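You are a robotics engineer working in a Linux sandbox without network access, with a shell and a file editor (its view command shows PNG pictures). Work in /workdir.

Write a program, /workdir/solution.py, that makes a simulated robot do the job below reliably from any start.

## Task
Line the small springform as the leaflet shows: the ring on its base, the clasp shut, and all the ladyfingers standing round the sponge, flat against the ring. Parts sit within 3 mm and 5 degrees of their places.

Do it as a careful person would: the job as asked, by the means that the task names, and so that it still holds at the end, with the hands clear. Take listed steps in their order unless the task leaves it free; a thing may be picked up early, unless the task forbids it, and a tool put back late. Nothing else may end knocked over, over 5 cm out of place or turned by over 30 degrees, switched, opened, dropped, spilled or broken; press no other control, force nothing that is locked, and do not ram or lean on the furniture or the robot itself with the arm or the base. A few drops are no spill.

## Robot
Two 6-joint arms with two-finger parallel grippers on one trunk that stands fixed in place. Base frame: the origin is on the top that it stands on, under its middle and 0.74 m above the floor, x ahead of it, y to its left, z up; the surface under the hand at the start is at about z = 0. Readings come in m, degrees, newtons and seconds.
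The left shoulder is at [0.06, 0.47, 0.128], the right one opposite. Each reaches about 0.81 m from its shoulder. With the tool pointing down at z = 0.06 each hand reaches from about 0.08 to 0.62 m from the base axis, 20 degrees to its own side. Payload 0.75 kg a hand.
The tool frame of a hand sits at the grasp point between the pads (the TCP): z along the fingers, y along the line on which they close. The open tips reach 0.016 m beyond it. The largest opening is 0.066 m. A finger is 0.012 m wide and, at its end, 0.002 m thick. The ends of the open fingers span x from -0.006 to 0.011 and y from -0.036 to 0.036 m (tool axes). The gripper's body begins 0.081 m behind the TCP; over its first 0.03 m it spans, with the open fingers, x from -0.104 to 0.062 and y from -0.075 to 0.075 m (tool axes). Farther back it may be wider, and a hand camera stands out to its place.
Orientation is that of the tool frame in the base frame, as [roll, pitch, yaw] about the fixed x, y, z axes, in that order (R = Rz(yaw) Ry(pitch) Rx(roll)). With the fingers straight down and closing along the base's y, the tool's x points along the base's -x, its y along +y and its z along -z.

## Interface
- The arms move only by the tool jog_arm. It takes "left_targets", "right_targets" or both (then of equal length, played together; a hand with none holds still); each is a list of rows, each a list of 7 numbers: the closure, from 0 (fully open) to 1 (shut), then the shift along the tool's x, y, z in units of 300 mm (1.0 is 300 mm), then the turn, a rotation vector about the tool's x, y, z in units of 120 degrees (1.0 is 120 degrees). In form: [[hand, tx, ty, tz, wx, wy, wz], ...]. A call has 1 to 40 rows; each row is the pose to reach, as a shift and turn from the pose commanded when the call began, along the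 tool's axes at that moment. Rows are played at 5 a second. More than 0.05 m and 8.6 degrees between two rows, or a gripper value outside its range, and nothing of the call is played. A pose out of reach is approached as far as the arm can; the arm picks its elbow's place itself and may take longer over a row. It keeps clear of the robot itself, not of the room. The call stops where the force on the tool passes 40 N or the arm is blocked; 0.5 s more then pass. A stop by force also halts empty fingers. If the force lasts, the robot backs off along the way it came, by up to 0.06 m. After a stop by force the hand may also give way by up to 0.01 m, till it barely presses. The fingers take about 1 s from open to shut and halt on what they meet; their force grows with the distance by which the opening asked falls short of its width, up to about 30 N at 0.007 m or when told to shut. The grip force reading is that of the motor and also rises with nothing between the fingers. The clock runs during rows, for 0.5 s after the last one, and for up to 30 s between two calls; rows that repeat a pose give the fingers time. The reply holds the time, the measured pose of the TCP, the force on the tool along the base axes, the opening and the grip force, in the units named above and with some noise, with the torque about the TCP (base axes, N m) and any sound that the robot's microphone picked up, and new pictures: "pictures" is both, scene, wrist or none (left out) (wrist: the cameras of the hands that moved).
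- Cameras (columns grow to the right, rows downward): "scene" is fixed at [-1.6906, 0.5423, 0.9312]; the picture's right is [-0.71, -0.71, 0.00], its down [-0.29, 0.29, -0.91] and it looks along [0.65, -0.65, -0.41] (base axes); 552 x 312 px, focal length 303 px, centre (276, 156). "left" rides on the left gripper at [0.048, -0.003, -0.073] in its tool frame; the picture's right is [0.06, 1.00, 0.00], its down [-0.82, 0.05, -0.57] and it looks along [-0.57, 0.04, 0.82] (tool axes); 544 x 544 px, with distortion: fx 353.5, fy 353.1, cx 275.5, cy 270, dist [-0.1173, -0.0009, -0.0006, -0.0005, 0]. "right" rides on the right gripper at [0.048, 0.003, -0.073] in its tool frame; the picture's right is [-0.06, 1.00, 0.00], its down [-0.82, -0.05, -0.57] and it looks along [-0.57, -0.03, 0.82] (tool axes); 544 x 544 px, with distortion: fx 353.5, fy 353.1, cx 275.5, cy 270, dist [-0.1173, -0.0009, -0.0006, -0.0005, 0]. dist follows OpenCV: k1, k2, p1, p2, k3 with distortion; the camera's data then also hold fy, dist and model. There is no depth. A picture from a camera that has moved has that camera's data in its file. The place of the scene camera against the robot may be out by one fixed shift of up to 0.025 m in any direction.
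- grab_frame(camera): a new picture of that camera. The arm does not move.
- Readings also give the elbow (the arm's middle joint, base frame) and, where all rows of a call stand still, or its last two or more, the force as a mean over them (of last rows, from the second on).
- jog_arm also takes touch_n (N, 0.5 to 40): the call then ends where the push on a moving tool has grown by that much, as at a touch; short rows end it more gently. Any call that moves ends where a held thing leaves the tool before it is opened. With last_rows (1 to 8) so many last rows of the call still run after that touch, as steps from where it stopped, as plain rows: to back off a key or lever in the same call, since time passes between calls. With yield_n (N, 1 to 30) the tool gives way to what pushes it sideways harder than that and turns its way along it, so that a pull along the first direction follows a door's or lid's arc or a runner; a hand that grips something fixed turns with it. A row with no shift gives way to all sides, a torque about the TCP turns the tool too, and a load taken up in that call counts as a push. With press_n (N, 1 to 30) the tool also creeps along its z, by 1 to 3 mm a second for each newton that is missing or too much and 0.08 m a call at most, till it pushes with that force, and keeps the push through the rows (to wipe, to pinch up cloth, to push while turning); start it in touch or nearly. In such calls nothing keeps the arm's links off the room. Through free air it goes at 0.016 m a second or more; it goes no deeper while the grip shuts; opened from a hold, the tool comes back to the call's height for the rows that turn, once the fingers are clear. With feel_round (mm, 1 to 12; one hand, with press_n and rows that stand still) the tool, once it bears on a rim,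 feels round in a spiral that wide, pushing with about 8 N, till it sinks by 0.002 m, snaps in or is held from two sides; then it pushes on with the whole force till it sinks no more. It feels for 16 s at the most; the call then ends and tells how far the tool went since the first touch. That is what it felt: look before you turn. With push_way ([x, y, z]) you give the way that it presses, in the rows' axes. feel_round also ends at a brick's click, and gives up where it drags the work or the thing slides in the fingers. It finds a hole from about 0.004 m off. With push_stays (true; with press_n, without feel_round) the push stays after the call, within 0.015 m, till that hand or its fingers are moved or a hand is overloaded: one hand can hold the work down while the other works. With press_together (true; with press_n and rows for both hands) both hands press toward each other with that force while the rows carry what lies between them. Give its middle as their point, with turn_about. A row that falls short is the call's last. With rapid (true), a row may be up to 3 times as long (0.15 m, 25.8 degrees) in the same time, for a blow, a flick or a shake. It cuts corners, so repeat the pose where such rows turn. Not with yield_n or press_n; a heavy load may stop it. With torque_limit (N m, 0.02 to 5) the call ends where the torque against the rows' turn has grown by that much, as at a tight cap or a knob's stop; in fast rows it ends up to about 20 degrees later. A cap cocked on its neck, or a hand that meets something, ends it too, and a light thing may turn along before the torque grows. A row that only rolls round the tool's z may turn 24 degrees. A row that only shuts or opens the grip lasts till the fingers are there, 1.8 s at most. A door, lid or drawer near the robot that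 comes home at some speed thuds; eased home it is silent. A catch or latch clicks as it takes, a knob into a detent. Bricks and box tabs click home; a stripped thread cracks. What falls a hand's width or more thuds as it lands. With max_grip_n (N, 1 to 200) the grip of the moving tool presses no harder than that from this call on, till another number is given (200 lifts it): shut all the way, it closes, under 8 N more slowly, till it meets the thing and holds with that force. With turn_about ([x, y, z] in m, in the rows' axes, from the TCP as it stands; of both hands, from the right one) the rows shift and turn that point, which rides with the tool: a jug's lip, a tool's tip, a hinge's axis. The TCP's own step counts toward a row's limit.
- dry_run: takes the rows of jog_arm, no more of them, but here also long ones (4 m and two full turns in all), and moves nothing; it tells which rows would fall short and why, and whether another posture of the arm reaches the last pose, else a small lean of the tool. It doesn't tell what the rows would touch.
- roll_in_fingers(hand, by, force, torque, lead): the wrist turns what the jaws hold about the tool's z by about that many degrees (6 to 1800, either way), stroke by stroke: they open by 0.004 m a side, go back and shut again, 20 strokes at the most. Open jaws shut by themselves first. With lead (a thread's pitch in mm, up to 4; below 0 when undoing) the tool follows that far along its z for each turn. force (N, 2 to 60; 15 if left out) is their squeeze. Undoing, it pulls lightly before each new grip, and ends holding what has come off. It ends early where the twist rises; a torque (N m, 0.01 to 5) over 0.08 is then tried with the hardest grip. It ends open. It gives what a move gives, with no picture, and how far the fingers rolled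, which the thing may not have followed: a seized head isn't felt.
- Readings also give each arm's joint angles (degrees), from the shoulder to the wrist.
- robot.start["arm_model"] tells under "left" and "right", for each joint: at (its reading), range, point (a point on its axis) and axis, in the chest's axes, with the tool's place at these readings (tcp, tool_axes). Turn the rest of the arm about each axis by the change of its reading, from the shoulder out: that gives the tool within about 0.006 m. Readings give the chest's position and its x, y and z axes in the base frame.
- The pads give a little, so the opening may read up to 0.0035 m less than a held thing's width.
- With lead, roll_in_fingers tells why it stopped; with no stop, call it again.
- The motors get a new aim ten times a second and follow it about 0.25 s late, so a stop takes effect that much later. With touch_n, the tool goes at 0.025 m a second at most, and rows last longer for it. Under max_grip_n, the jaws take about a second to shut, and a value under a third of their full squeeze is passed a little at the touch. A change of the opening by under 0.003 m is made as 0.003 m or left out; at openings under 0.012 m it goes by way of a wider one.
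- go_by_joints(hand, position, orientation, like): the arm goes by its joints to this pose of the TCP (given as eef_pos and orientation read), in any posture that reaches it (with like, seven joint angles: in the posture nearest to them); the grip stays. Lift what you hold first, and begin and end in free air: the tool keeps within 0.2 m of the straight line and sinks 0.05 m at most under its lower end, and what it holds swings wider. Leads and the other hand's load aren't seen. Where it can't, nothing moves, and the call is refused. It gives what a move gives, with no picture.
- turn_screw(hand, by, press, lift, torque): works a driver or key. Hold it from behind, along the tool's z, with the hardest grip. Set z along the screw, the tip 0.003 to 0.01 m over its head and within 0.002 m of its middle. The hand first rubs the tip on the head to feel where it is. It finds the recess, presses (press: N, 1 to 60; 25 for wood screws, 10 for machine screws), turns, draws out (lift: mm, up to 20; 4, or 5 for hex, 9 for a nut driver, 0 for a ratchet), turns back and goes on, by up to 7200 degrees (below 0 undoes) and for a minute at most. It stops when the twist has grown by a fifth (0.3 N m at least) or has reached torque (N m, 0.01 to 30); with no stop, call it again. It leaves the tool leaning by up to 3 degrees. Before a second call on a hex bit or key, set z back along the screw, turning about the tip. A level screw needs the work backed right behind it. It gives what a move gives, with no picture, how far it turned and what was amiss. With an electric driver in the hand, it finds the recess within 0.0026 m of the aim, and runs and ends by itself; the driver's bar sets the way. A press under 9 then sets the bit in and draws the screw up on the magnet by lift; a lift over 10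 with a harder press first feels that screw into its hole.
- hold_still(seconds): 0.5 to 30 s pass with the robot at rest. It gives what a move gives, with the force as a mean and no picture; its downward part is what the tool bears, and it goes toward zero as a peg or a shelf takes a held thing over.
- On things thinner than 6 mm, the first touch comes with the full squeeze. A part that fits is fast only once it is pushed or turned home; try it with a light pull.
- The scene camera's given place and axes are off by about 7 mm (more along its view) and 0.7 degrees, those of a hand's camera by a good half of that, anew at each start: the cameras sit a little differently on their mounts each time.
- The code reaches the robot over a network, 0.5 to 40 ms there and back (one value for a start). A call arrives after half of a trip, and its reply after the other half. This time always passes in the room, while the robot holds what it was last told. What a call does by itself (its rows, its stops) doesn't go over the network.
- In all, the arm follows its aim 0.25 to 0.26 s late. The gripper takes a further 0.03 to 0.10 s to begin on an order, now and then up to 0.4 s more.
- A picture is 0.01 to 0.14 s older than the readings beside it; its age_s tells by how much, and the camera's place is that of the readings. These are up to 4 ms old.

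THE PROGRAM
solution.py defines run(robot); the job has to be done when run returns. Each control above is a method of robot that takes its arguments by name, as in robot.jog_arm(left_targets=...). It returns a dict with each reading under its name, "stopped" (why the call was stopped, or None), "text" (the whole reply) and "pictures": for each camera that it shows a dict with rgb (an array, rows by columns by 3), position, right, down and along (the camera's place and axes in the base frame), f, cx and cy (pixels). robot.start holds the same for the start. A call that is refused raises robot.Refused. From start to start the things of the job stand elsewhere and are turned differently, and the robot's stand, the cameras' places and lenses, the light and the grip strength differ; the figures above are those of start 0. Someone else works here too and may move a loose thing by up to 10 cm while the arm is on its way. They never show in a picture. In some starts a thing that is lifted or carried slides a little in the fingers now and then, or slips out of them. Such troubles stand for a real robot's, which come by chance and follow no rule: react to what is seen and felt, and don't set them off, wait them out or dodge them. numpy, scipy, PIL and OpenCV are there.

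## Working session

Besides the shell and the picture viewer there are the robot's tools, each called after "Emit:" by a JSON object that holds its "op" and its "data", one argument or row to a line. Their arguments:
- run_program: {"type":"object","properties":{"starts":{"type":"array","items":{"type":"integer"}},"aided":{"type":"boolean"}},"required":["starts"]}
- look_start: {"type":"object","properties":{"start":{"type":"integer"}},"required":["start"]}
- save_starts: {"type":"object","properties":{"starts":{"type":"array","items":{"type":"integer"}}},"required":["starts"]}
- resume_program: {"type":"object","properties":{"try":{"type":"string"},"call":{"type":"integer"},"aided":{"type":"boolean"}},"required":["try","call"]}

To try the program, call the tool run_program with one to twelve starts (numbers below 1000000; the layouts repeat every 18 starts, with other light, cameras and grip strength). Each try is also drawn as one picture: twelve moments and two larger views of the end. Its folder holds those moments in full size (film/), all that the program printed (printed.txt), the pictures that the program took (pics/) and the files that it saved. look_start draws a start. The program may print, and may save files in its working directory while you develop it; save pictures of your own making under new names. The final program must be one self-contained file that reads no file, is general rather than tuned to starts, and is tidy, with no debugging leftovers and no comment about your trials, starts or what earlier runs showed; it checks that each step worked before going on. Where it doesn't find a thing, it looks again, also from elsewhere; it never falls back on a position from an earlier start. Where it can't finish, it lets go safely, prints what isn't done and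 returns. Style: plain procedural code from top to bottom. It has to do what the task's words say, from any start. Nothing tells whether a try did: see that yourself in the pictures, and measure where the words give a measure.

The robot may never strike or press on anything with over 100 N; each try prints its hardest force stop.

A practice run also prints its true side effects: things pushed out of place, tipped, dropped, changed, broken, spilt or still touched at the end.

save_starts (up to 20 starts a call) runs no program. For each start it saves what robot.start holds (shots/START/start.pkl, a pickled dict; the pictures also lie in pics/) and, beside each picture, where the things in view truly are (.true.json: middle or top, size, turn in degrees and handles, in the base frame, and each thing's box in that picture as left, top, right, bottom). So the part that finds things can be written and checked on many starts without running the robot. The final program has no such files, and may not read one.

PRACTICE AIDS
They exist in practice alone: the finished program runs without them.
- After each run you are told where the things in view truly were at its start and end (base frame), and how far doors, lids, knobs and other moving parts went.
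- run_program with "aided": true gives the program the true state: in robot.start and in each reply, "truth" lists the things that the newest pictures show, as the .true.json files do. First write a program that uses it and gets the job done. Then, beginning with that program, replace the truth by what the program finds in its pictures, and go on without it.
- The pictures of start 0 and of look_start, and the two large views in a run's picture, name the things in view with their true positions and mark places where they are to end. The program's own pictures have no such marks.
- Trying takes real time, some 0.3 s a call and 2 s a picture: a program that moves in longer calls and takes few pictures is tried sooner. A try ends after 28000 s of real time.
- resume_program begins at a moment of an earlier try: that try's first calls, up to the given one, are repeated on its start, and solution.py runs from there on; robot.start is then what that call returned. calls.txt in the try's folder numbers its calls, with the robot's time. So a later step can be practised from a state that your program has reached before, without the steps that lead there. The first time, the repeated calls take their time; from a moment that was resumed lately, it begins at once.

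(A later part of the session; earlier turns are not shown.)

```bash
cd /workdir/dev && cat p5_line.py
```

```text
# ---------------------------------------------------------------- where the ladyfingers are and belong

def slot_pose(name, inward=0.0, aside=0.0):
    """A ladyfinger's place in the ring's frame: x along the wall, y toward the sponge."""
    middle = apply(relative("base", "ring"), (0, 0, FLOOR_TOP + BISCUIT_HALF[2]))
    return flat(*middle, SLOTS[name] + aside / SLOT_RADIUS) @ flat(SLOT_RADIUS - inward, 0, 0, np.pi / 2)


def miss(name, aside=0.0):
    """How far a ladyfinger lies beside its place, and how it is turned. A held one is judged by its foot."""
    frame = inverse(slot_pose(name, 0, aside)) @ relative(name, "ring")
    return apply(frame, (0, 0, -BISCUIT_HALF[2] * (parent[name] in HANDS)))[:2], wrap(2 * heading(frame)) / 2


def in_place(name, mm, degrees, aside=0.0):
    """Whether a ladyfinger is this near its place, and square both to it and to the wall behind it."""
    shift, turn = miss(name, aside)
    askew = max(abs(turn), abs(turn - shift[0] / SLOT_RADIUS))
    return np.linalg.norm(shift) < mm and np.hypot(askew, lean(relative(name, "ring"))) < degrees * DEG


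def neighbours(name):
    """The ladyfingers that stand next to this one's place, each with the way along the wall that leads from it."""
    pairs = [(BISCUITS[(BISCUITS.index(name) - away) % len(BISCUITS)], away) for away in (1, -1)]
    return [(other, away) for other, away in pairs if parent[other] == "ring"]


def give_way(name):
    """How far along the wall to aim, so as to leave room for the last ladyfinger and not to push a neighbour."""
    aside = ROOM_FOR_LAST[name]
    return aside + sum(0.6 * away * np.clip(away * (miss(other)[0][0] - aside) - 0.3, 0, 1.5)
                       for other, away in neighbours(name))


def slot_guesses(name):
    """A ladyfinger at its place in the pan: upright, leaning a little, or lying against the sponge."""
    shift, turn = miss(name)
    upright = slot_pose(name) @ flat(*shift.clip(-3, 3), 0, np.clip(turn, -0.1, 0.1))
    leaning = slot_pose(name, 0, shift[0].clip(-3, 3))
    return [("ring", upright, (1.5, 1, 0.3), (1, 0.3, 3)),
            ("ring", leaning @ pose((0, 4, 0), (-8 * DEG, 0, 0)), (2, 2, 1), (3, 3, 6)),
            ("ring", leaning @ pose((0, 10, -1.5), (-20 * DEG, 0, 0)), (4, 1.5, 1), (2, 6, 8))]


def sockets_near(name, distance):
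    """The sockets within this distance of a ladyfinger, the nearest first."""
    distances = np.linalg.norm(relative(name, "rack")[:2, 3] - SOCKETS, axis=1)
    return [SOCKETS[k] for k in np.argsort(distances) if distances[k] < distance]


def free_sockets(name, distance=np.inf):
    """The sockets near a ladyfinger in which no other one stands."""
    taken = [socket for other in standing_in("rack") if other != name for socket in sockets_near(other, 18)]
    return [socket for socket in sockets_near(name, distance) if socket not in taken]


def socket_guesses(sockets):
    """A ladyfinger in one of these sockets: upright or leaning either way."""
    return [("rack", socket_pose(socket, slant * DEG), *(((1, 1, 0.5), 3) if slant else ((0.8, 0.8, 0.2), (0.5, 0.5, 2))))
            for socket in sockets for slant in (0, 16, -16, 8, -8)]


def leaning_in_rack():
    return [name for name in standing_in("rack") if lean(relative(name, "rack")) > 6 * DEG]


# ---------------------------------------------------------------- from the rack into the pan

def handy(frame, hold):
    """Of the two tool poses that hold a ladyfinger standing there, the one that the hand is
    already over, or else the one that turns the wrist less."""
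    tools = [frame @ flat(0, 0, 0, yaw) @ hold for yaw in (0, np.pi)]
    steps = [inverse(tool) @ tool_pose("right") for tool in tools]
    below = [tool for tool, step in zip(tools, steps) if np.linalg.norm(step[:2, 3]) < 25 and step[0, 0] > 0.9]
    return min(below or tools, key=lambda tool: tool[0, 0] + 0.2 * tool[1, 0] - 3 * in_reach("right", tool, 6))


def face_grip(frame):
    return handy(frame, pinch(0, 0, BISCUIT_GRIP_HEIGHT, 0))


def grip_gently(robot, name, size=2 * BISCUIT_HALF[1]):
    """Shut to a hair over the ladyfinger's size, then onto it: met at speed, it would break."""
    gap = size + 1
    for _ in range(6):
        grip(robot, "right", gap, rows=1)
        if abs(size + 1 - width["right"]) < 0.8:
            grip(robot, "right", 0, gentle_squeeze())
            take_hold(name, "right", relative(name, "right"), (0.8, 1, 0.8), (1.5, 2.5, 2))
            return
        gap += 0.5 * np.clip(size + 1 - width["right"], -1, 1)
        grip(robot, "right", size + 7, rows=1)
    raise Trouble("the fingers did not close as asked")


def release_biscuit(robot, name, holder):
    attach(name, holder, relative(name, holder), 1, 2)
    grip(robot, "right", width["right"] + 14, gentle_squeeze())
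    rise(robot, "right", CRUISING_HEIGHT)


def expect_rack(robot, view, moved):
    loosen("rack", (moved, moved, 0), (0, 0, moved / 3))
    if not fit(view, "rack"):
        find(robot, "right", "rack")
        raise Trouble("the rack has been moved")


def expect_pan(view, moved):
    """Match the pan; if it is not there, it has to be found and measured anew."""
    seen = see_pan(view, moved)
    if not seen:
        del parent["lever"]
        raise Trouble("the pan has been moved")
    return seen


def take_biscuit(robot, name):
    opening["right"] = 26
    travel(robot, "right", raised(face_grip(place_of(name)), 45))
    view = look(robot, "right")
    expect_rack(robot, view, 1.5)
    nearby = [other for other in standing_in("rack") if np.linalg.norm(spot(other) - spot(name)) < 45]
    seen = [other for other in nearby if best_of([view], other, socket_guesses(sockets_near(other, 18)), share=0.7)]
    if name not in seen:
        lose(name)
    need(name in seen and not leaning_in_rack(), name + " or its neighbour does not stand upright in the rack")
    hover(robot, "right", raised(face_grip(place_of(name)), 22), 8)
    view = look(robot, "right")
    expect_rack(robot, view, 0)
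    need(fit(view, name), name + " is not where it was")
    opening["right"] = 20
    move(robot, "right", face_grip(place_of(name)), 8)
    grip_gently(robot, name)
    rise(robot, "right", CARRYING_HEIGHT)
    see_held(robot, name, 1.3)


def carry_to(robot, name, frame, stride, go=move):
    held = relative(name, "right")
    go(robot, "right", handy(place_of("ring") @ frame, inverse(held)), stride, apply(held, (0, 0, -30)))


def lower_biscuit(robot, name):
    """Come down over the sponge, then outward into the row, so that no neighbour is pushed inward."""
    free_side = sum(away for _, away in neighbours(name))
    rise(robot, "right", CARRYING_HEIGHT)
    for height, inward, room in ((92, 7, 2), (42, 6, 2), (25, 0.7, 1)):
        aside = give_way(name) + room * free_side
        carry_to(robot, name, raised(slot_pose(name, inward, aside), height), 20 if height > 60 else 6,
                 hover if height > 30 else move)
        view = see_held(robot, name)
        if height > 30:
            expect_pan(view, 1 if height > 60 else 0.1)
        else:
            see_pan(view)


def see_in_row(robot, name):
    """Look at the held ladyfinger and at its neighbours, which it may have nudged."""
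    for other, _ in neighbours(name):
        loosen(other, (0.5, 0.3, 0), (0, 0, 1))
    see_pan(see_held(robot, name))


def stand_biscuit(robot, name):
    """Line the foot up just over the pan's floor and set it down; if it slides aside, do so again more lightly."""
    depth = 1.2
    for _ in range(4):
        aside = give_way(name)
        for height in (7, 4):
            carry_to(robot, name, raised(slot_pose(name, 0, aside), height), 6)
            see_in_row(robot, name)
            if in_place(name, 1.2, 2.7, aside):
                break
        carry_to(robot, name, raised(slot_pose(name, 0, aside), -depth), 4)
        if in_place(name, 1.4, 3.2, aside):
            break
        depth = np.clip((slot_pose(name) - relative(name, "ring"))[2, 3], -2, depth)


def leave_in_pan(robot, name):
    """Let go and see that the ladyfinger stays at its place. In doubt, look from over the sponge as well."""
    release_biscuit(robot, name, "ring")
    views = []
    for inward in (0, 30):
        if inward:
            move(robot, "right", flat(*(inward * unit((spot("base") - spot("right"))[:2]))) @ tool_pose("right"))
        views.append(look(robot, "right"))
        see_pan(views[-1])
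        seen = best_of(views, name, slot_guesses(name), 0.8, share=0.7)
        if seen and in_place(name, 2.4, 4.2):
            return
    if not seen:
        lose(name)
    raise Trouble(name + " is not at its place")


def regrip_biscuit(robot, name):
    """Take a ladyfinger in the pan again. The inner finger sweeps it upright, and the grip turns it square."""
    upright = slot_pose(name, 0, miss(name)[0][0].clip(-3, 3))
    opening["right"] = 60
    travel(robot, "right", raised(face_grip(place_of("ring") @ upright @ flat(0, 11)), 45))
    expect_pan(look(robot, "right"), 0.5)
    hover(robot, "right", raised(face_grip(place_of("ring") @ upright @ flat(0, 11)), 24), 8)
    for gap, inward in ((60, 11), (48, 11), (37, 8), (27, 4), (18, 0)):
        opening["right"] = gap
        move(robot, "right", face_grip(place_of("ring") @ upright @ flat(0, inward)), 6)
    attach(name, "ring", upright, 1, 1)
    grip_gently(robot, name)
    see_in_row(robot, name)


# ---------------------------------------------------------------- a ladyfinger that has fallen

def lying_guesses(view, name):
    """Whatever looks from above like a ladyfinger lying flat or aslant, on the table or on something."""
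    guesses = []
    for height, slope in ((5, 0), (35, 0), (20, 20), (50, 28), (35, 55)):
        rest = pose((0, 0, height), ((90 - slope) * DEG, 0, 0))
        points, tangents, _ = biscuit_outline(name, apply(inverse(rest), OVERHEAD))[0]
        edges = [(apply(rest, points), unit(tangents @ rest[:3, :3].T * (1, 1, 0)), DARKER)]
        doubt = ((6, 0.3, 6), (0.5, 4, 0.5)) if height == 5 else (6, (10, 4, 5))
        for frame in search(view, edges, np.arange(0, 180, 5) * DEG, spot(name), 140):
            guesses += [(None, frame @ flat(0, 0, 0, yaw) @ rest, *doubt) for yaw in ((0, np.pi) if slope else (0,))]
    return guesses


def find_fallen(robot, name):
    """Look from three sides at the place over which a ladyfinger was lost."""
    below, views, guesses = spot(name) * (1, 1, 0), [], []
    frames = viewpoints("right", below, 290)[:1] + viewpoints("right", below, 270, (60, -70, 20, -25), OFF_CENTRE)[:2]
    for frame in frames:
        views.append(look_from(robot, "right", frame))
        see_pan(views[-1], 1)
        fit(views[-1], "rack")
        guesses = guesses or lying_guesses(views[-1], name)
    guesses = socket_guesses(free_sockets(name, 50)) + slot_guesses(name) + guesses
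    need(views and best_of(views, name, guesses, 0.85, share=0.55, least=20) > 0.5, name + " was not found")


def hand_points(gap):
    """Points on the open fingers and just outside the gripper's body, in the tool's frame."""
    body = np.mgrid[-110:67:8, -80:81:8, -115:-74:20].reshape(3, -1).T
    back, across, outward, side = np.mgrid[0:90:4, 0:1:5j, 0:1:3j, -1:2:2].reshape(4, -1)
    fingers = np.c_[across * (10 + 0.55 * back) - 1 - 0.36 * back,
                    side * (gap / 2 + outward * (2 + 0.4 * back)), FINGERTIP - back]
    return np.vstack([body, fingers])


def hand_fits(tool, name):
    """Whether the right hand gets to this pose at a ladyfinger and touches nothing else."""
    points = apply(tool, hand_points(EDGE_GAP))
    on_rack = apply(inverse(place_of("rack")), points)[:, :2]
    ground = np.maximum(RACK_FLOOR * np.all(np.abs(on_rack) < RACK_HALF, axis=1),
                        SOCKET_TOP * np.all(np.abs(on_rack) < RACK_HALF - 8, axis=1))
    toward_leaflet = points[:, 0] - spot("rack")[0] > RACK_HALF[0] + points[:, 2] / 2
    if np.any((points[:, 2] < ground - 1) | toward_leaflet | (np.linalg.norm(points[:, :2], axis=1) < POST_RADIUS)):
        return False
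    for other in set(parent) - {name}:
        for half_x, half_y, bottom, top, hollow in solids(other):
            local = apply(inverse(place_of(other)), points)
            radius = np.linalg.norm(local[:, :2] / (half_x, half_y), axis=1)
            if np.any((radius < 1) & (radius >= hollow) & (local[:, 2] > bottom) & (local[:, 2] < top - 1)):
                return False
    return (all(in_reach("right", raised(tool, height), 6) for height in (0, 90))
            and backward("right", tool)[4] > 15 * DEG)


def tilt(tool):
    return np.pi - lean(tool)


def standing_poses(name):
    """A ladyfinger in one of the free sockets, in the rack's frame."""
    return [socket_pose(socket, slant * DEG) for socket in free_sockets(name) for slant in (0, 14, -14)]


def lying_poses(name):
    """A ladyfinger lying on the emptied rack, where the hand has room to take it again by one end."""
    return [flat(*SOCKETS[2], SOCKET_TOP + BISCUIT_HALF[1], np.pi / 2) @ pose(turn=(side * np.pi / 2, 0, 0))
            for side in (1, -1) if len(free_sockets(name)) == len(SOCKETS)]


def choose_pose(name, hold, poses):
    """Of these poses on the rack, the most upright one that the hand reaches with this hold; else None."""
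    goals = [frame @ flat(0, 0, 0, yaw) for frame in poses for yaw in (0, np.pi)]
    goals.sort(key=lambda goal: round((2 * lean(goal) + tilt(goal @ hold)) / DEG))
    return next((goal for goal in goals
                 if tilt(goal @ hold) < 50 * DEG and hand_fits(place_of("rack") @ goal @ hold, name)), None)


def choose_edge_grip(name):
    """Which way up to count a ladyfinger, and a hold across its width by which it can be put on the rack."""
    flips = [pose(turn=np.pi * axis) for axis in np.eye(4, 3)]
    holds = [pose((0, -1, along), (-slant * DEG, 0, 0)) @ pinch(0, 0, FINGERTIP, side * np.pi / 2)
             for along in (22, 10) for slant in (0, 15, 30, 38, 46, 54, 62, 76, 90) for side in (1, -1)]
    ways = [(flip, hold, place_of(name) @ flip @ hold) for flip in flips for hold in holds]
    ways = [way for way in ways if tilt(way[2]) < 55 * DEG and hand_fits(way[2], name)]
    for poses, weight in ((standing_poses(name), 1), (lying_poses(name), 0)):
        for flip, hold, _ in sorted(ways, key=lambda way: np.hypot(weight * tilt(way[1]), tilt(way[2]))):
            if choose_pose(name, hold, poses) is not None:
                return flip, hold
    raise Trouble(name + " lies where the fingers cannot get at it")


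def take_by_edges(robot, name):
    flip, hold = choose_edge_grip(name)
    attach(name, parent[name], relative(name, parent[name]) @ flip, 1, 2)
    opening["right"] = EDGE_GAP
    travel(robot, "right", raised(place_of(name) @ hold, 55), CARRYING_HEIGHT)
    for go, height in ((hover, 25), (move, 0)):
        view = look(robot, "right")
        see_pan(view)
        fit(view, "rack")
        need(fit(view, name, share=0.55), name + " is not where it was")
        go(robot, "right", raised(place_of(name) @ hold, height), 6)
    grip_gently(robot, name, 2 * BISCUIT_HALF[0])
    move(robot, "right", tool_pose("right") @ flat(0, 0, -20), 6)


def put_on_rack(robot, name):
    """Stand the held ladyfinger in a socket; if the hold does not allow that, lay it on the rack."""
    rise(robot, "right", CARRYING_HEIGHT)
    see_held(robot, name, 1.3)
    goal = choose_pose(name, relative("right", name), standing_poses(name) + lying_poses(name))
    need(goal is not None, "the rack cannot be reached with " + name)
    way_out = goal[:3, 2] if lean(goal) < 45 * DEG else np.array([0, 0, 1])
    for go, height in ((move, 90), (hover, 45), (hover, 26), (move, 1)):
        held = relative(name, "right")
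        tool = place_of("rack") @ pose(height * way_out) @ goal @ inverse(held)
        go(robot, "right", tool, 20 if height > 60 else 5, apply(held, (0, 0, -35)))
        if height > 20:
            expect_rack(robot, see_held(robot, name), 0.5)
    release_biscuit(robot, name, "rack")


# ---------------------------------------------------------------- the whole job

def place_biscuit(robot, name):
    """Stand a ladyfinger at its place, from wherever it is."""
    if held_by("right") and width["right"] > BISCUIT_HALF[0]:
        put_on_rack(robot, held_by("right"))
    if "lever" not in parent or not pan_is_handy():
        ready_pan(robot)
    if parent[name] is None:
        find_fallen(robot, name)
    if parent[name] is None:
        take_by_edges(robot, name)
        put_on_rack(robot, name)
    for other in leaning_in_rack():
        take_by_edges(robot, other)
        put_on_rack(robot, other)
    if parent[name] == "rack":
        take_biscuit(robot, name)
    standing = parent[name] == "ring"
    if standing:
        regrip_biscuit(robot, name)
    else:
        lower_biscuit(robot, name)
    if not (standing and in_place(name, 2.1, 3.2)):
        stand_biscuit(robot, name)
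    leave_in_pan(robot, name)


def survey_lining(robot):
    """Look into the pan from three sides, and name the ladyfingers in it that are not at their places."""
    lining, views, seen = standing_in("ring"), [], []
    for name in lining:
        loosen(name, (0.8, 0.6, 0), (1, 0.2, 2), pose((0, 0, -BISCUIT_HALF[2])))
    for frame in viewpoints("right", spot("base") + (0, 0, 50), 230, (80, -20, -120), OFF_CENTRE):
        views.append(look_from(robot, "right", frame))
        seen += expect_pan(views[-1], 1)
    for name in lining:
        if seen.count(name) < 2 and not best_of(views, name, slot_guesses(name), 0.78, share=0.6):
            lose(name)
    return [name for name in lining if parent[name] != "ring" or not in_place(name, 2.7, 4.2)]


def tidy_lining(robot):
    if "lever" not in parent:
        ready_pan(robot)
    astray = survey_lining(robot)
    for name in astray:
        place_biscuit(robot, name)
    need(not astray, "ladyfingers had shifted and were set again")


def back_off(robot):
    """After a mishap, note what has slipped out, free the fingers of what they should not hold, and lift them."""
    for hand in HANDS:
        spread[INDEX[hand], INDEX[hand]] += (0.1 * ARM_SIGMA) ** 2
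        if held_by(hand):
            play(robot, hand, [aim[hand]] * 3)
            if not still_holds(hand):
                lose(held_by(hand))
        if not held_by(hand) and opening[hand] < 18:
            grip(robot, hand, width[hand] + 12)
        rise(robot, hand, safe_height(hand))


def let_go(robot):
    """Put what a hand still holds back where it came from."""
    if held_by("left"):
        put_ring_back(robot)
    if held_by("right"):
        put_on_rack(robot, held_by("right"))


def persist(robot, step, *details):
    """Take a step, several times if need be, and tell whether it has worked."""
    for _ in range(6):
        try:
            back_off(robot)
            step(robot, *details)
            return True
        except (Trouble, robot.Refused) as trouble:
            print("Trouble:", trouble)
    return False


def line_pan(robot):
    """Take the steps in their order, and tell what is not done."""
    if not persist(robot, set_ring_on_base):
        return "the ring is not on the base, its clasp is open and the pan is not lined"
    if not persist(robot, shut_clasp):
        return "the clasp is not shut and the pan is not lined"
    if not persist(robot, ready_pan):
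        return "the pan is not lined"
    for name in BISCUITS * 2:
        if parent[name] != "ring" and not persist(robot, place_biscuit, name) and not persist(robot, let_go):
            return "the pan is only partly lined"
    tidy = persist(robot, tidy_lining)
    missing = len(BISCUITS) - len(standing_in("ring"))
    if missing:
        return "%d of the ladyfingers are not in the pan" % missing
    return None if tidy else "not all the ladyfingers stand at their places"


def run(robot):
    begin(robot)
    undone = line_pan(robot)
    persist(robot, let_go)
    print("Not done: %s." % undone if undone else "The springform is lined.")
```

```bash
cd /workdir/dev && cat p2_vision.py
```

```text
# ---------------------------------------------------------------- outlines of the parts
# An outline is a list of (points, tangents, colour) in the part's own frame, seen from the eye.
# It runs anticlockwise round the part; colour weighs red, green and blue so that their sum rises
# on the way out of the part. ANY accepts every change.

WARMER, COOLER, LESS_BLUE = (1, 0, -1), (-1, 0, 1), (0.65, 0, -1)
DARKER, LIGHTER, ANY = (-1, 0, 0.3), (0.5, 0.5, 0), (0, 0, 0)


def circle(radius, z, count):
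    angle = np.arange(count) * 2 * np.pi / count
    return (np.c_[radius * np.cos(angle), radius * np.sin(angle), np.full(count, float(z))],
            np.c_[-np.sin(angle), np.cos(angle), np.zeros(count)])


def arc(eye, radius, z, colour, facing=(-9, 9), rounding=0.0):
    """The part of a round edge over which the eye leans outward by a slope within facing."""
    points, tangents = circle(radius, z, 150 if eye[2] > 140 else 300)
    slope = (points[:, :2] @ eye[:2] / radius - radius) / max(eye[2] - z, 1)
    keep = (slope > facing[0]) & (slope <= facing[1])
    points = points + rounding * unit(np.cross(tangents, eye - points))
    return points[keep], tangents[keep], colour


def line(begin, end, count, colour, inset=0.05):
    begin, end = np.array(begin, float), np.array(end, float)
    part = np.linspace(inset, 1 - inset, count)[:, None]
    return begin + part * (end - begin), np.tile(unit(end - begin), (count, 1)), colour


def base_outline(eye):
    edges = [arc(eye, FLANGE_RADIUS, FLANGE_TOP - 0.3, WARMER, (-9, 0)), arc(eye, FLANGE_RADIUS, 1.4, WARMER, (0, 9)),
             arc(eye, SPONGE_RADIUS - 6.2, SPONGE_TOP - 4.6, COOLER, (-9, -0.05), 6.5)]
    if not parent.get("ring"):
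        edges.append(arc(eye, SPONGE_RADIUS, FLOOR_TOP + 1.5, COOLER, (0.05, 9)))
    return edges


def ring_outline(eye):
    top = RING_HEIGHT - 1.2
    edges = [arc(eye, BEAD_RADIUS, top, WARMER, (-9, -0.15), BEAD), arc(eye, BEAD_RADIUS, top, ANY, (-0.15, 0.08), BEAD),
             arc(eye, BEAD_RADIUS, top, ANY, (-0.1, 9), -BEAD)]
    if parent.get("ring") != "base":
        edges += [arc(eye, RING_INSIDE, 0, DARKER, (-9, -0.19)), arc(eye, RING_INSIDE + 1.7, 0.5, LIGHTER, (0.2, 9))]
    return edges


def lever_outline():
    bar = [((10, 0.1), (41, 0.1), 8), ((39, 2.7), (6, 2.7), 10)]
    tab = [((42, 1.3), (48.7, 1.3), 3), ((48.7, 1.3), (48.7, 5.3), 5), ((48.7, 5.3), (41, 5.3), 4), ((41, 5.3), (41, 3.3), 2)]
    return [line((*begin, z), (*end, z), count, LESS_BLUE, 0.15 if count > 5 else 0.3)
            for sides, z in ((bar, 9), (tab, 8.3)) for begin, end, count in sides]


def rack_outline(eye):
    corners = np.array([(1, -1), (1, 1), (-1, 1), (-1, -1), (1, -1)]) * RACK_HALF
    edges = []
    for begin, end in zip(corners, corners[1:]):
        along = end - begin
        slope = unit(np.array([along[1], -along[0]])) @ (eye[:2] - begin) / eye[2]
        z = 0 if slope > 0 else RACK_FLOOR
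        points, tangents, colour = line((*begin, z), (*end, z), int(np.linalg.norm(along) / 4), WARMER, 0.02)
        above = points[:, :2] + (eye - points)[:, :2] * (SOCKET_TOP - z) / (eye[2] - z)
        keep = ~np.all(np.abs(above[:, None] - SOCKETS) < (14, 19.5), axis=2).any(axis=1)
        edges.append((points[keep], tangents[keep], colour))
    return edges


def sockets_outline():
    corners = np.array([(7, -16), (7, 16), (-7, 16), (-7, -16), (7, -16)])
    return [line((*begin, SOCKET_TOP), (*end, SOCKET_TOP), 2, ANY, 0.3)
            for socket in SOCKETS for begin, end in zip(corners + socket, corners[1:] + socket)]


def biscuit_mesh():
    cap, angle = np.meshgrid(np.linspace(0, np.pi / 2, 8), (np.arange(40) + 0.5) * np.pi / 20)
    across = [np.sign(part) * np.abs(part) ** 0.855 for part in (np.cos(angle), np.sin(angle))]
    end = np.stack([(9.9 + 4.1 * np.cos(cap)) * across[0], (3.4 + 1.68 * np.cos(cap)) * across[1],
                    28.2 + 11.8 * np.sin(cap)], -1).reshape(-1, 3)
    return np.vstack([end, end * (1, 1, -1)])


BISCUIT_MESH = biscuit_mesh()


def biscuit_outline(name, eye):
    toward = unit(eye)
    right = unit(np.cross((0.3, 0.9, 0.1), toward))
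    rays = BISCUIT_MESH - eye
    seen = np.c_[rays @ right, rays @ np.cross(toward, right)] / -(rays @ toward)[:, None]
    hull = cv2.convexHull((seen * 1000).astype(np.float32), returnPoints=False)[:, 0]
    hull = np.r_[hull, hull[0]]
    run = np.r_[0, np.cumsum(np.linalg.norm(np.diff(seen[hull], axis=0), axis=1))]
    count = int(np.clip(run[-1] * 110, 40, 120))
    where = np.interp((np.arange(count) + 0.5) / count * run[-1], run, np.arange(len(hull)))
    begin, end = BISCUIT_MESH[hull[where.astype(int)]], BISCUIT_MESH[hull[where.astype(int) + 1]]
    points = begin + (where % 1)[:, None] * (end - begin)
    points[:, :2] *= 1 - 0.057 * np.maximum(0, 1 - (points[:, 2:] / 30) ** 2)
    keep = points[:, 2] > (-18 if parent[name] == "rack" else -50)
    return [(points[keep], unit(end - begin)[keep], ANY)]


def finger_corners(hand, side):
    """Along a finger's outline: up its ridge, the ridge's end, both ends of the tip, up its far edge."""
    corners = np.array([(13.7, 13.1, -9.8), (9.05, 1.2, 15.2), (9.05, 0, 15.2), (-1.05, 0, 15.2), (-15.4, 3.9, -24.8)])
    return (corners + (0, width[hand] / 2, 0)) * (1, side, 1)


def fingers_outline(hand):
    edges = []
    for side in (1, -1):
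        corners = finger_corners(hand, side)
        edges += [line(*corners[[k, k + 1][::side]], 14, LIGHTER, 0.12) for k in (0, 2, 3)]
    return edges


def outline(name, eye):
    if name in BISCUITS:
        return biscuit_outline(name, eye)
    if name.endswith("fingers"):
        return fingers_outline(parent[name])
    if name == "lever":
        return lever_outline()
    if name == "rack":
        return rack_outline(eye) + sockets_outline()
    return base_outline(eye) if name == "base" else ring_outline(eye)


def solids(name):
    """Upright oval tubes that block the view: half axes, bottom, top and the share that is hollow."""
    if name in BISCUITS:
        return [(15.5, 6.3, -40, 41, 0)]
    if name == "ring":
        return [(65.5, 65.5, 0, RING_HEIGHT + 0.5, 0.92)]
    if name == "base":
        return [(49, 49, 0, SPONGE_TOP, 0)]
    return []


def own_solids(name):
    return {"ring": [(62.6, 62.6, 1, RING_HEIGHT - 4, 0.99)], "base": [(47.3, 47.3, 0, 24, 0), (60, 60, 0, 9, 0)]}.get(name, [])


def blocked(eye, points, solid):
    half_x, half_y, bottom, top, hollow = solid
    rise = eye[2] - points[:, 2] + 1e-6
    ends = np.clip(np.sort([(bottom - points[:, 2]) / rise, (top - points[:, 2]) / rise], axis=0), 0, 1)
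    start, ray = points[:, :2] / (half_x, half_y), (eye - points)[:, :2] / (half_x, half_y)
    nearest = np.clip(-np.sum(start * ray, 1) / (np.sum(ray * ray, 1) + 1e-9), *ends)
    least, first, last = (np.linalg.norm(start + part[:, None] * ray, axis=1) for part in (nearest, *ends))
    return (ends[1] > ends[0]) & (least < 1) & (np.maximum(first, last) > hollow)


# ---------------------------------------------------------------- pictures

def picture_pose(picture):
    turn = Rotation.from_matrix(np.c_[picture["right"], picture["down"], picture["along"]])
    return pose(np.array(picture["position"]) * 1000, turn.as_rotvec())


def project(view, points):
    """The pixels of points that are given in the camera's axes."""
    x, y = np.moveaxis(points[..., :2] / np.maximum(points[..., 2:], 1), -1, 0).clip(-3, 3)
    k1, k2, p1, p2, k3 = view["dist"]
    square = np.minimum(x * x + y * y, 2.2)
    scale = 1 + square * (k1 + square * (k2 + square * k3))
    return np.stack([view["cx"] + view["f"] * (x * scale + 2 * p1 * x * y + p2 * (square + 2 * x * x)),
                     view["cy"] + view["fy"] * (y * scale + 2 * p2 * x * y + p1 * (square + 2 * y * y))], -1)


def sample(image, pixels):
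    grid = pixels.reshape(len(pixels), -1, 2).astype(np.float32)
    return cv2.remap(image, grid, None, cv2.INTER_LINEAR).reshape(pixels.shape[:-1] + image.shape[2:])


def in_camera(view, name, state=belief):
    return inverse(camera_pose(view["hand"], state)) @ place_of(name, state)


def clear_part(view, fingers=True):
    """A mask of the picture without its border and the fingers."""
    mask = np.zeros(view["rgb"].shape[:2], np.uint8)
    mask[4:-4, 4:-4] = 1
    for side in (1, -1) if fingers else ():
        corners = finger_corners(view["hand"], side)
        back = np.linspace(0, 1, 8)[:, None]
        edge = np.vstack([corners[1] + 2.7 * back[::-1] * (corners[0] - corners[1]), corners[2],
                          corners[3] + 1.9 * back * (corners[4] - corners[3]), (-25, 90 * side, -60)])
        polygon = [project(view, apply(in_camera(view, view["hand"]), edge)).astype(np.int32)]
        cv2.fillPoly(mask, polygon, 0)
        cv2.polylines(mask, polygon, True, 0, 9)
    return mask


def return_to(view, fading=0.0):
    """Take the arm to stand as it did for this picture. The further it has moved, the less its slack is known."""
    hand = view["hand"]
    joints[hand] = backward(hand, picture_pose(view) @ inverse(mount[hand]))
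    kept = np.exp(-np.linalg.norm(joints[hand] - last_look[hand]) / (40 * DEG) - fading)
    slack = INDEX[hand][SLACK]
    belief[slack] *= kept
    spread[slack, :] *= kept
    spread[:, slack] *= kept
    spread[slack, slack] += (1 - kept ** 2) * SLACK_SIGMA ** 2
    last_look[hand] = joints[hand]
    return view


def view_of(picture, hand):
    """Make a picture ready for matching."""
    view = return_to(dict(picture, hand=hand, image=picture["rgb"].astype(np.float32)), 0.02)
    warmth = cv2.blur(view["image"] @ np.float32(WARMER), (5, 1))
    view["grain"] = 0.74 * np.median(np.abs(warmth[2:] - warmth[:-2])) + 0.05
    view["clear"] = clear_part(view)
    return view


def look(robot, hand):
    return view_of(robot.grab_frame(camera=hand)["pictures"][hand], hand)


def visible_outline(view, name):
    """The points, tangents and colours of a thing's outline that nothing hides."""
    frame, place = in_camera(view, name), place_of(name)
    eye = inverse(frame)[:3, 3]
    edges = outline(name, eye)
    points, tangents = (np.vstack([edge[k] for edge in edges]) for k in (0, 1))
    colours = np.vstack([np.tile(edge[2], (len(edge[0]), 1)) for edge in edges])
    pixels = project(view, apply(frame, points))
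    if name.endswith("fingers"):
        keep = sample(clear_part(view, fingers=False), pixels) > 0
    else:
        keep = (sample(view["clear"], pixels) > 0) & (apply(frame, points)[:, 2] > 20)
        for other in parent:
            into = inverse(place_of(other)) @ place
            for solid in own_solids(name) if other == name else solids(other):
                keep &= ~blocked(apply(into, eye), apply(into, points), solid)
    return points[keep], tangents[keep], colours[keep]


def visible_edges(view, name):
    """A thing's outline in the picture: pixels, outward normals, colours, pixels per mm, and how
    far each point moves along its normal when the thing shifts and turns."""
    pieces = [visible_outline(view, name)]
    for rider in riders(name)[1:] if name == "rack" else ():
        into = relative(rider, name)
        points, tangents, colours = (part[::2] for part in visible_outline(view, rider))
        pieces.append((apply(into, points), tangents @ into[:3, :3].T, colours))
    points, tangents, colours = (np.vstack(part) for part in zip(*pieces))
    frame = in_camera(view, name)
    pixels = project(view, apply(frame, points))
    shifts = np.stack([project(view, apply(frame, points + step)) - pixels for step in np.eye(3) * 0.01], 1) / 0.01
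    along = unit(np.einsum("nk,nkp->np", tangents, shifts))
    normals = np.c_[-along[:, 1], along[:, 0]]
    slopes = np.einsum("nkp,np->nk", shifts, normals)
    return pixels, normals, colours, np.linalg.norm(slopes, axis=1), np.c_[slopes, np.cross(points, slopes)]


def contrast(change):
    return np.hypot(0.65 * change.mean(-1), change @ WARMER)


def edge_profiles(view, pixels, normals, colours, reach):
    """Offsets along the normals, and how sharply the colour changes at each; over 1 is an edge."""
    offsets = np.arange(-reach - 1, reach + 1.1, 0.5)
    across = pixels[:, None] + offsets[:, None] * normals[:, None]
    along = (normals[:, ::-1] * (1, -1))[:, None]
    shades = np.mean([sample(view["image"], (across + step * along).clip(0, len(view["image"]) - 1))
                      for step in (-2.4, -1.2, 0, 1.2, 2.4)], 0)
    change = (shades[:, 4:] - shades[:, :-4]) / 2
    strength = np.where(colours.any(1)[:, None], np.einsum("nsc,nc->ns", change, colours).clip(0), contrast(change))
    return offsets[2:-2], strength / (2.0 * view["grain"] + 0.008 * shades[:, 2:-2].mean(2))


def nearest_edges(view, pixels, normals, colours, reach):
    """How far off each point's edge lies, and whether it has one."""
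    offsets, strength = edge_profiles(view, pixels, normals, colours, reach + 0.5)
    before, middle, after = strength[:, :-2], strength[:, 1:-1], strength[:, 2:]
    peaks = (middle >= before) & (middle > after) & (middle > 1)
    best = np.arange(len(pixels)), np.argmax(peaks * middle * np.exp(-(offsets[1:-1] / reach) ** 2), 1)
    fraction = (before - after)[best] / np.minimum((before - 2 * middle + after)[best], -1e-6)
    return offsets[1:-1][best[1]] + 0.25 * fraction.clip(-1, 1), peaks[best]


def best_guess(view, edges, doubt):
    """Of many poses within the doubt, the one whose outline lies on the most edges."""
    pixels, normals, colours, _, slopes = edges
    sigma = np.sqrt(np.einsum("ni,ij,nj->n", slopes, doubt, slopes).max())
    if sigma < 2:
        return np.zeros(6)
    reach = int(min(3 * sigma + 2, 70))
    offsets, strength = edge_profiles(view, pixels, normals, colours, reach)
    root, dice, best = np.linalg.cholesky(doubt + 1e-12 * np.eye(6)), np.random.default_rng(0), np.zeros((1, 6))
    for scatter in (1.2, 0.5, 0.25, 0.12):
        blur = max(1.0, 0.4 * sigma * scatter)
        merit = cv2.GaussianBlur(strength ** 2 / (strength ** 2 + 4), (int(blur * 3) * 2 + 1, 1), blur)
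        tries = np.resize(best, (1500, 6)) + scatter * dice.standard_normal((1500, 6))
        where = np.rint(2 * (tries @ root.T @ slopes.T + reach)).astype(int).clip(0, len(offsets) - 1)
        score = merit[np.arange(len(pixels)), where].mean(1) * np.exp(-0.01 * np.sum(tries ** 2, 1))
        best = tries[np.argsort(-score)[:20]]
    return root @ best[0]


def fit(view, name, share=0.6, least=12, within=40.0):
    """Match a thing's outline to the picture, seeking it within about so many mm. If that share of
    the outline lies on edges, update the belief and return the share, else return 0."""
    edges = visible_edges(view, name)
    if len(edges[0]) < least:
        return 0
    before, back = belief.copy(), inverse(in_camera(view, name))
    effect = np.zeros((6, len(belief)))
    for part in {view["hand"], *carriers(name)}:
        for k in INDEX[part]:
            change = back @ in_camera(view, name, belief + 1e-5 * (np.arange(len(belief)) == k))
            effect[:, k] = change[[0, 1, 2, 2, 0, 1], [3, 3, 3, 1, 2, 0]] / 1e-5
    gain = spread @ effect.T
    doubt = effect @ gain + 1e-12 * np.eye(6)
    nearby = inverse(inverse(doubt) + np.diag([1, 1, 0, 0, 0, 100 ** 2]) / within ** 2)
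    pull = np.linalg.solve(doubt, best_guess(view, edges, (nearby + nearby.T) / 2))
    for reach in (5, 3, 2, 2):
        belief[:] = before + gain @ pull
        pixels, normals, colours, scale, slopes = visible_edges(view, name)
        if len(pixels) < least:
            belief[:] = before
            return 0
        offsets, found = nearest_edges(view, pixels, normals, colours, reach + int(np.median(scale) / 2))
        offsets += slopes @ doubt @ pull
        noise = np.hypot(0.6, 0.3 * scale)
        for tolerance in (reach, reach / 2, reach / 3):
            miss = (offsets - slopes @ doubt @ pull) / noise
            weights = found / noise ** 2 / (1 + (miss / tolerance) ** 2) / max(1, found.sum() / 100)
            information = slopes.T * weights @ slopes
            blend = inverse(np.eye(6) + information @ doubt)
            pull = blend @ (slopes.T * weights) @ offsets
    on_edges = np.mean(found & (np.abs(miss) < 1.3))
    if on_edges < share or pull @ doubt @ pull > 60:
        belief[:] = before
        return 0
    belief[:] = before + gain @ pull
    spread[:] -= gain @ blend @ information @ gain.T
    spread[:] = (spread + spread.T) / 2
    return on_edges


def search(view, edges, yaws, middle, span):
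    """The likeliest poses on the table, within span of the middle, of an outline as seen from above."""
    ticks = np.arange(-span - 130, span + 131, 2.0)
    x, y = np.meshgrid(middle[0] + ticks, middle[1] + ticks)
    edges = [edge for edge in edges if len(edge[0]) and any(edge[2])]
    scores = np.zeros((len(yaws),) + x.shape, np.float32)
    for points, tangents, colour in edges:
        pixels = project(view, apply(in_camera(view, None), np.dstack([x, y, 0 * x + points[:, 2].mean()])))
        shade = cv2.GaussianBlur(sample(view["image"] @ np.float32(colour), pixels), (0, 0), 1)
        rise = np.dstack(np.gradient(shade)[::-1]) * cv2.erode(sample(view["clear"], pixels), np.ones((5, 5)))[..., None]
        rise /= np.linalg.norm(rise, axis=2, keepdims=True) + 4
        for score, yaw in zip(scores, yaws):
            kernel = np.zeros((131, 131, 2), np.float32)
            cells = np.rint(apply(flat(0, 0, 0, yaw), points) / 2).astype(int) + 65
            np.add.at(kernel, (cells[:, 1], cells[:, 0]), apply(flat(0, 0, 0, yaw - np.pi / 2), tangents)[:, :2])
            score += sum(cv2.filter2D(rise[..., k], -1, kernel[..., k]) for k in (0, 1))
    scores *= (np.hypot(x - middle[0], y - middle[1]) < span) / sum(len(edge[0]) for edge in edges)
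    poses = []
    while scores.max() > 0.08 and len(poses) < 3:
        k, row, column = np.unravel_index(scores.argmax(), scores.shape)
        poses.append(flat(x[row, column], y[row, column], 0, yaws[k]))
        scores *= np.hypot(x - x[row, column], y - y[row, column]) > 15
    return poses


def socket_pose(socket, slant=0.0):
    """A ladyfinger in a socket of the rack, leaning by this angle."""
    return flat(*socket, RACK_FLOOR + 10, np.pi / 2) @ pose(turn=(slant, 0, 0)) @ flat(0, 0, BISCUIT_HALF[2] - 10)


def lever_pose(angle):
    """The lever on the ring when it stands open by this angle."""
    return flat(*CLASP_PIVOT, np.pi + angle)


def best_of(views, name, guesses, enough=0.93, **demands):
    """Try several guesses (holder, pose, mm, degrees) at where a thing is, and keep the one that fits best."""
    memory = best = remember()
    best_share = 0
    for guess in guesses:
        attach(name, *guess)
        for biscuit, socket in zip(BISCUITS, SOCKETS) if name == "rack" and BISCUITS[0] not in parent else ():
            attach(biscuit, "rack", socket_pose(socket), (0.5, 0.5, 0.2), 0.5)
        share = np.mean([fit(return_to(view), name, **demands) for view in views])
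        if share > best_share + 0.04:
            best, best_share = remember(), share
        recall(memory)
        if best_share > enough:
            break
    recall(best)
    return best_share


def propped_guesses():
    """The ring lying with one side on the sponge and the other on the table."""
    grid = np.mgrid[-110:111:20, -110:111:20].reshape(2, -1).T
    places = [flat(0, 0, 17, bearing(shift)) @ pose((np.linalg.norm(shift), 0, 0), (0, 16 * DEG, 0))
              for shift in grid if np.linalg.norm(shift) < SPONGE_RADIUS + BEAD_RADIUS + 5]
    return [("base", place, (8, 8, 3), (3, 3, 1)) for place in places]


def find_in(view, name, middle, span):
    """Find the base, the ring or the rack anew in this picture."""
    yaws = np.arange(-177, 0, 3) * DEG if name == "rack" else [heading(place_of(name)) if name in parent else -np.pi / 2]
    edges = outline(name, OVERHEAD) + (ring_outline(OVERHEAD) if parent.get("ring") == name else [])
    guesses = [(None, frame, (40, 40, 0.2), (0.05, 0.05, 10)) for frame in search(view, edges, yaws, middle, span)]
    if best_of([view], name, guesses, least=60, within=3):
        return True
    return name == "ring" and "left" in taken_at and best_of([view], name, propped_guesses(), share=0.7, least=60)


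def find_lever(view, angles):
    """Find the lever, open by one of these angles, anywhere round the ring."""
    edges = lever_outline()
    points, tangents = (np.vstack([edge[k] for edge in edges]) for k in (0, 1))
    outward = 0.9 * np.cross(tangents, (0, 0, 1))
    yaws = np.arange(-180, 180, 0.5) * DEG
    turns = np.array([flat(0, 0, 0, yaw)[:3, :3].T for yaw in yaws])
    frame, shade, scores = in_camera(view, "ring"), view["image"] @ np.float32(LESS_BLUE), []
    for angle in angles:
        outside, inside = (apply(lever_pose(angle * DEG), points + side * outward) @ turns for side in (1, -1))
        hidden = blocked(inverse(frame)[:3, 3], outside.reshape(-1, 3), solids("ring")[0]).reshape(len(yaws), -1)
        outside, inside = project(view, apply(frame, outside)), project(view, apply(frame, inside))
        rise = (sample(shade, outside) - sample(shade, inside)) * sample(view["clear"], inside) * ~hidden
        scores.append(np.sum(rise / (np.abs(rise) + 12), 1))
    row, column = np.unravel_index(np.argmax(scores), np.shape(scores))
    memory = remember()
    attach("ring", parent["ring"], relative("ring", parent["ring"]) @ flat(0, 0, 0, yaws[column]),
           (2, 2, 0.1) if parent["ring"] else (20, 20, 0.2), (0.05, 0.05, 2))
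    attach("lever", "ring", lever_pose(angles[row] * DEG), 0.1, (0.1, 0.1, 2 if len(angles) > 1 else 0.3))
    if fit(view, "ring", share=0.5, within=3) and fit(view, "lever", share=0.75, least=18, within=0.2):
        return True
    recall(memory)
    return False


def clasp_angle():
    return wrap(heading(relative("lever", "ring")) - np.pi)
```

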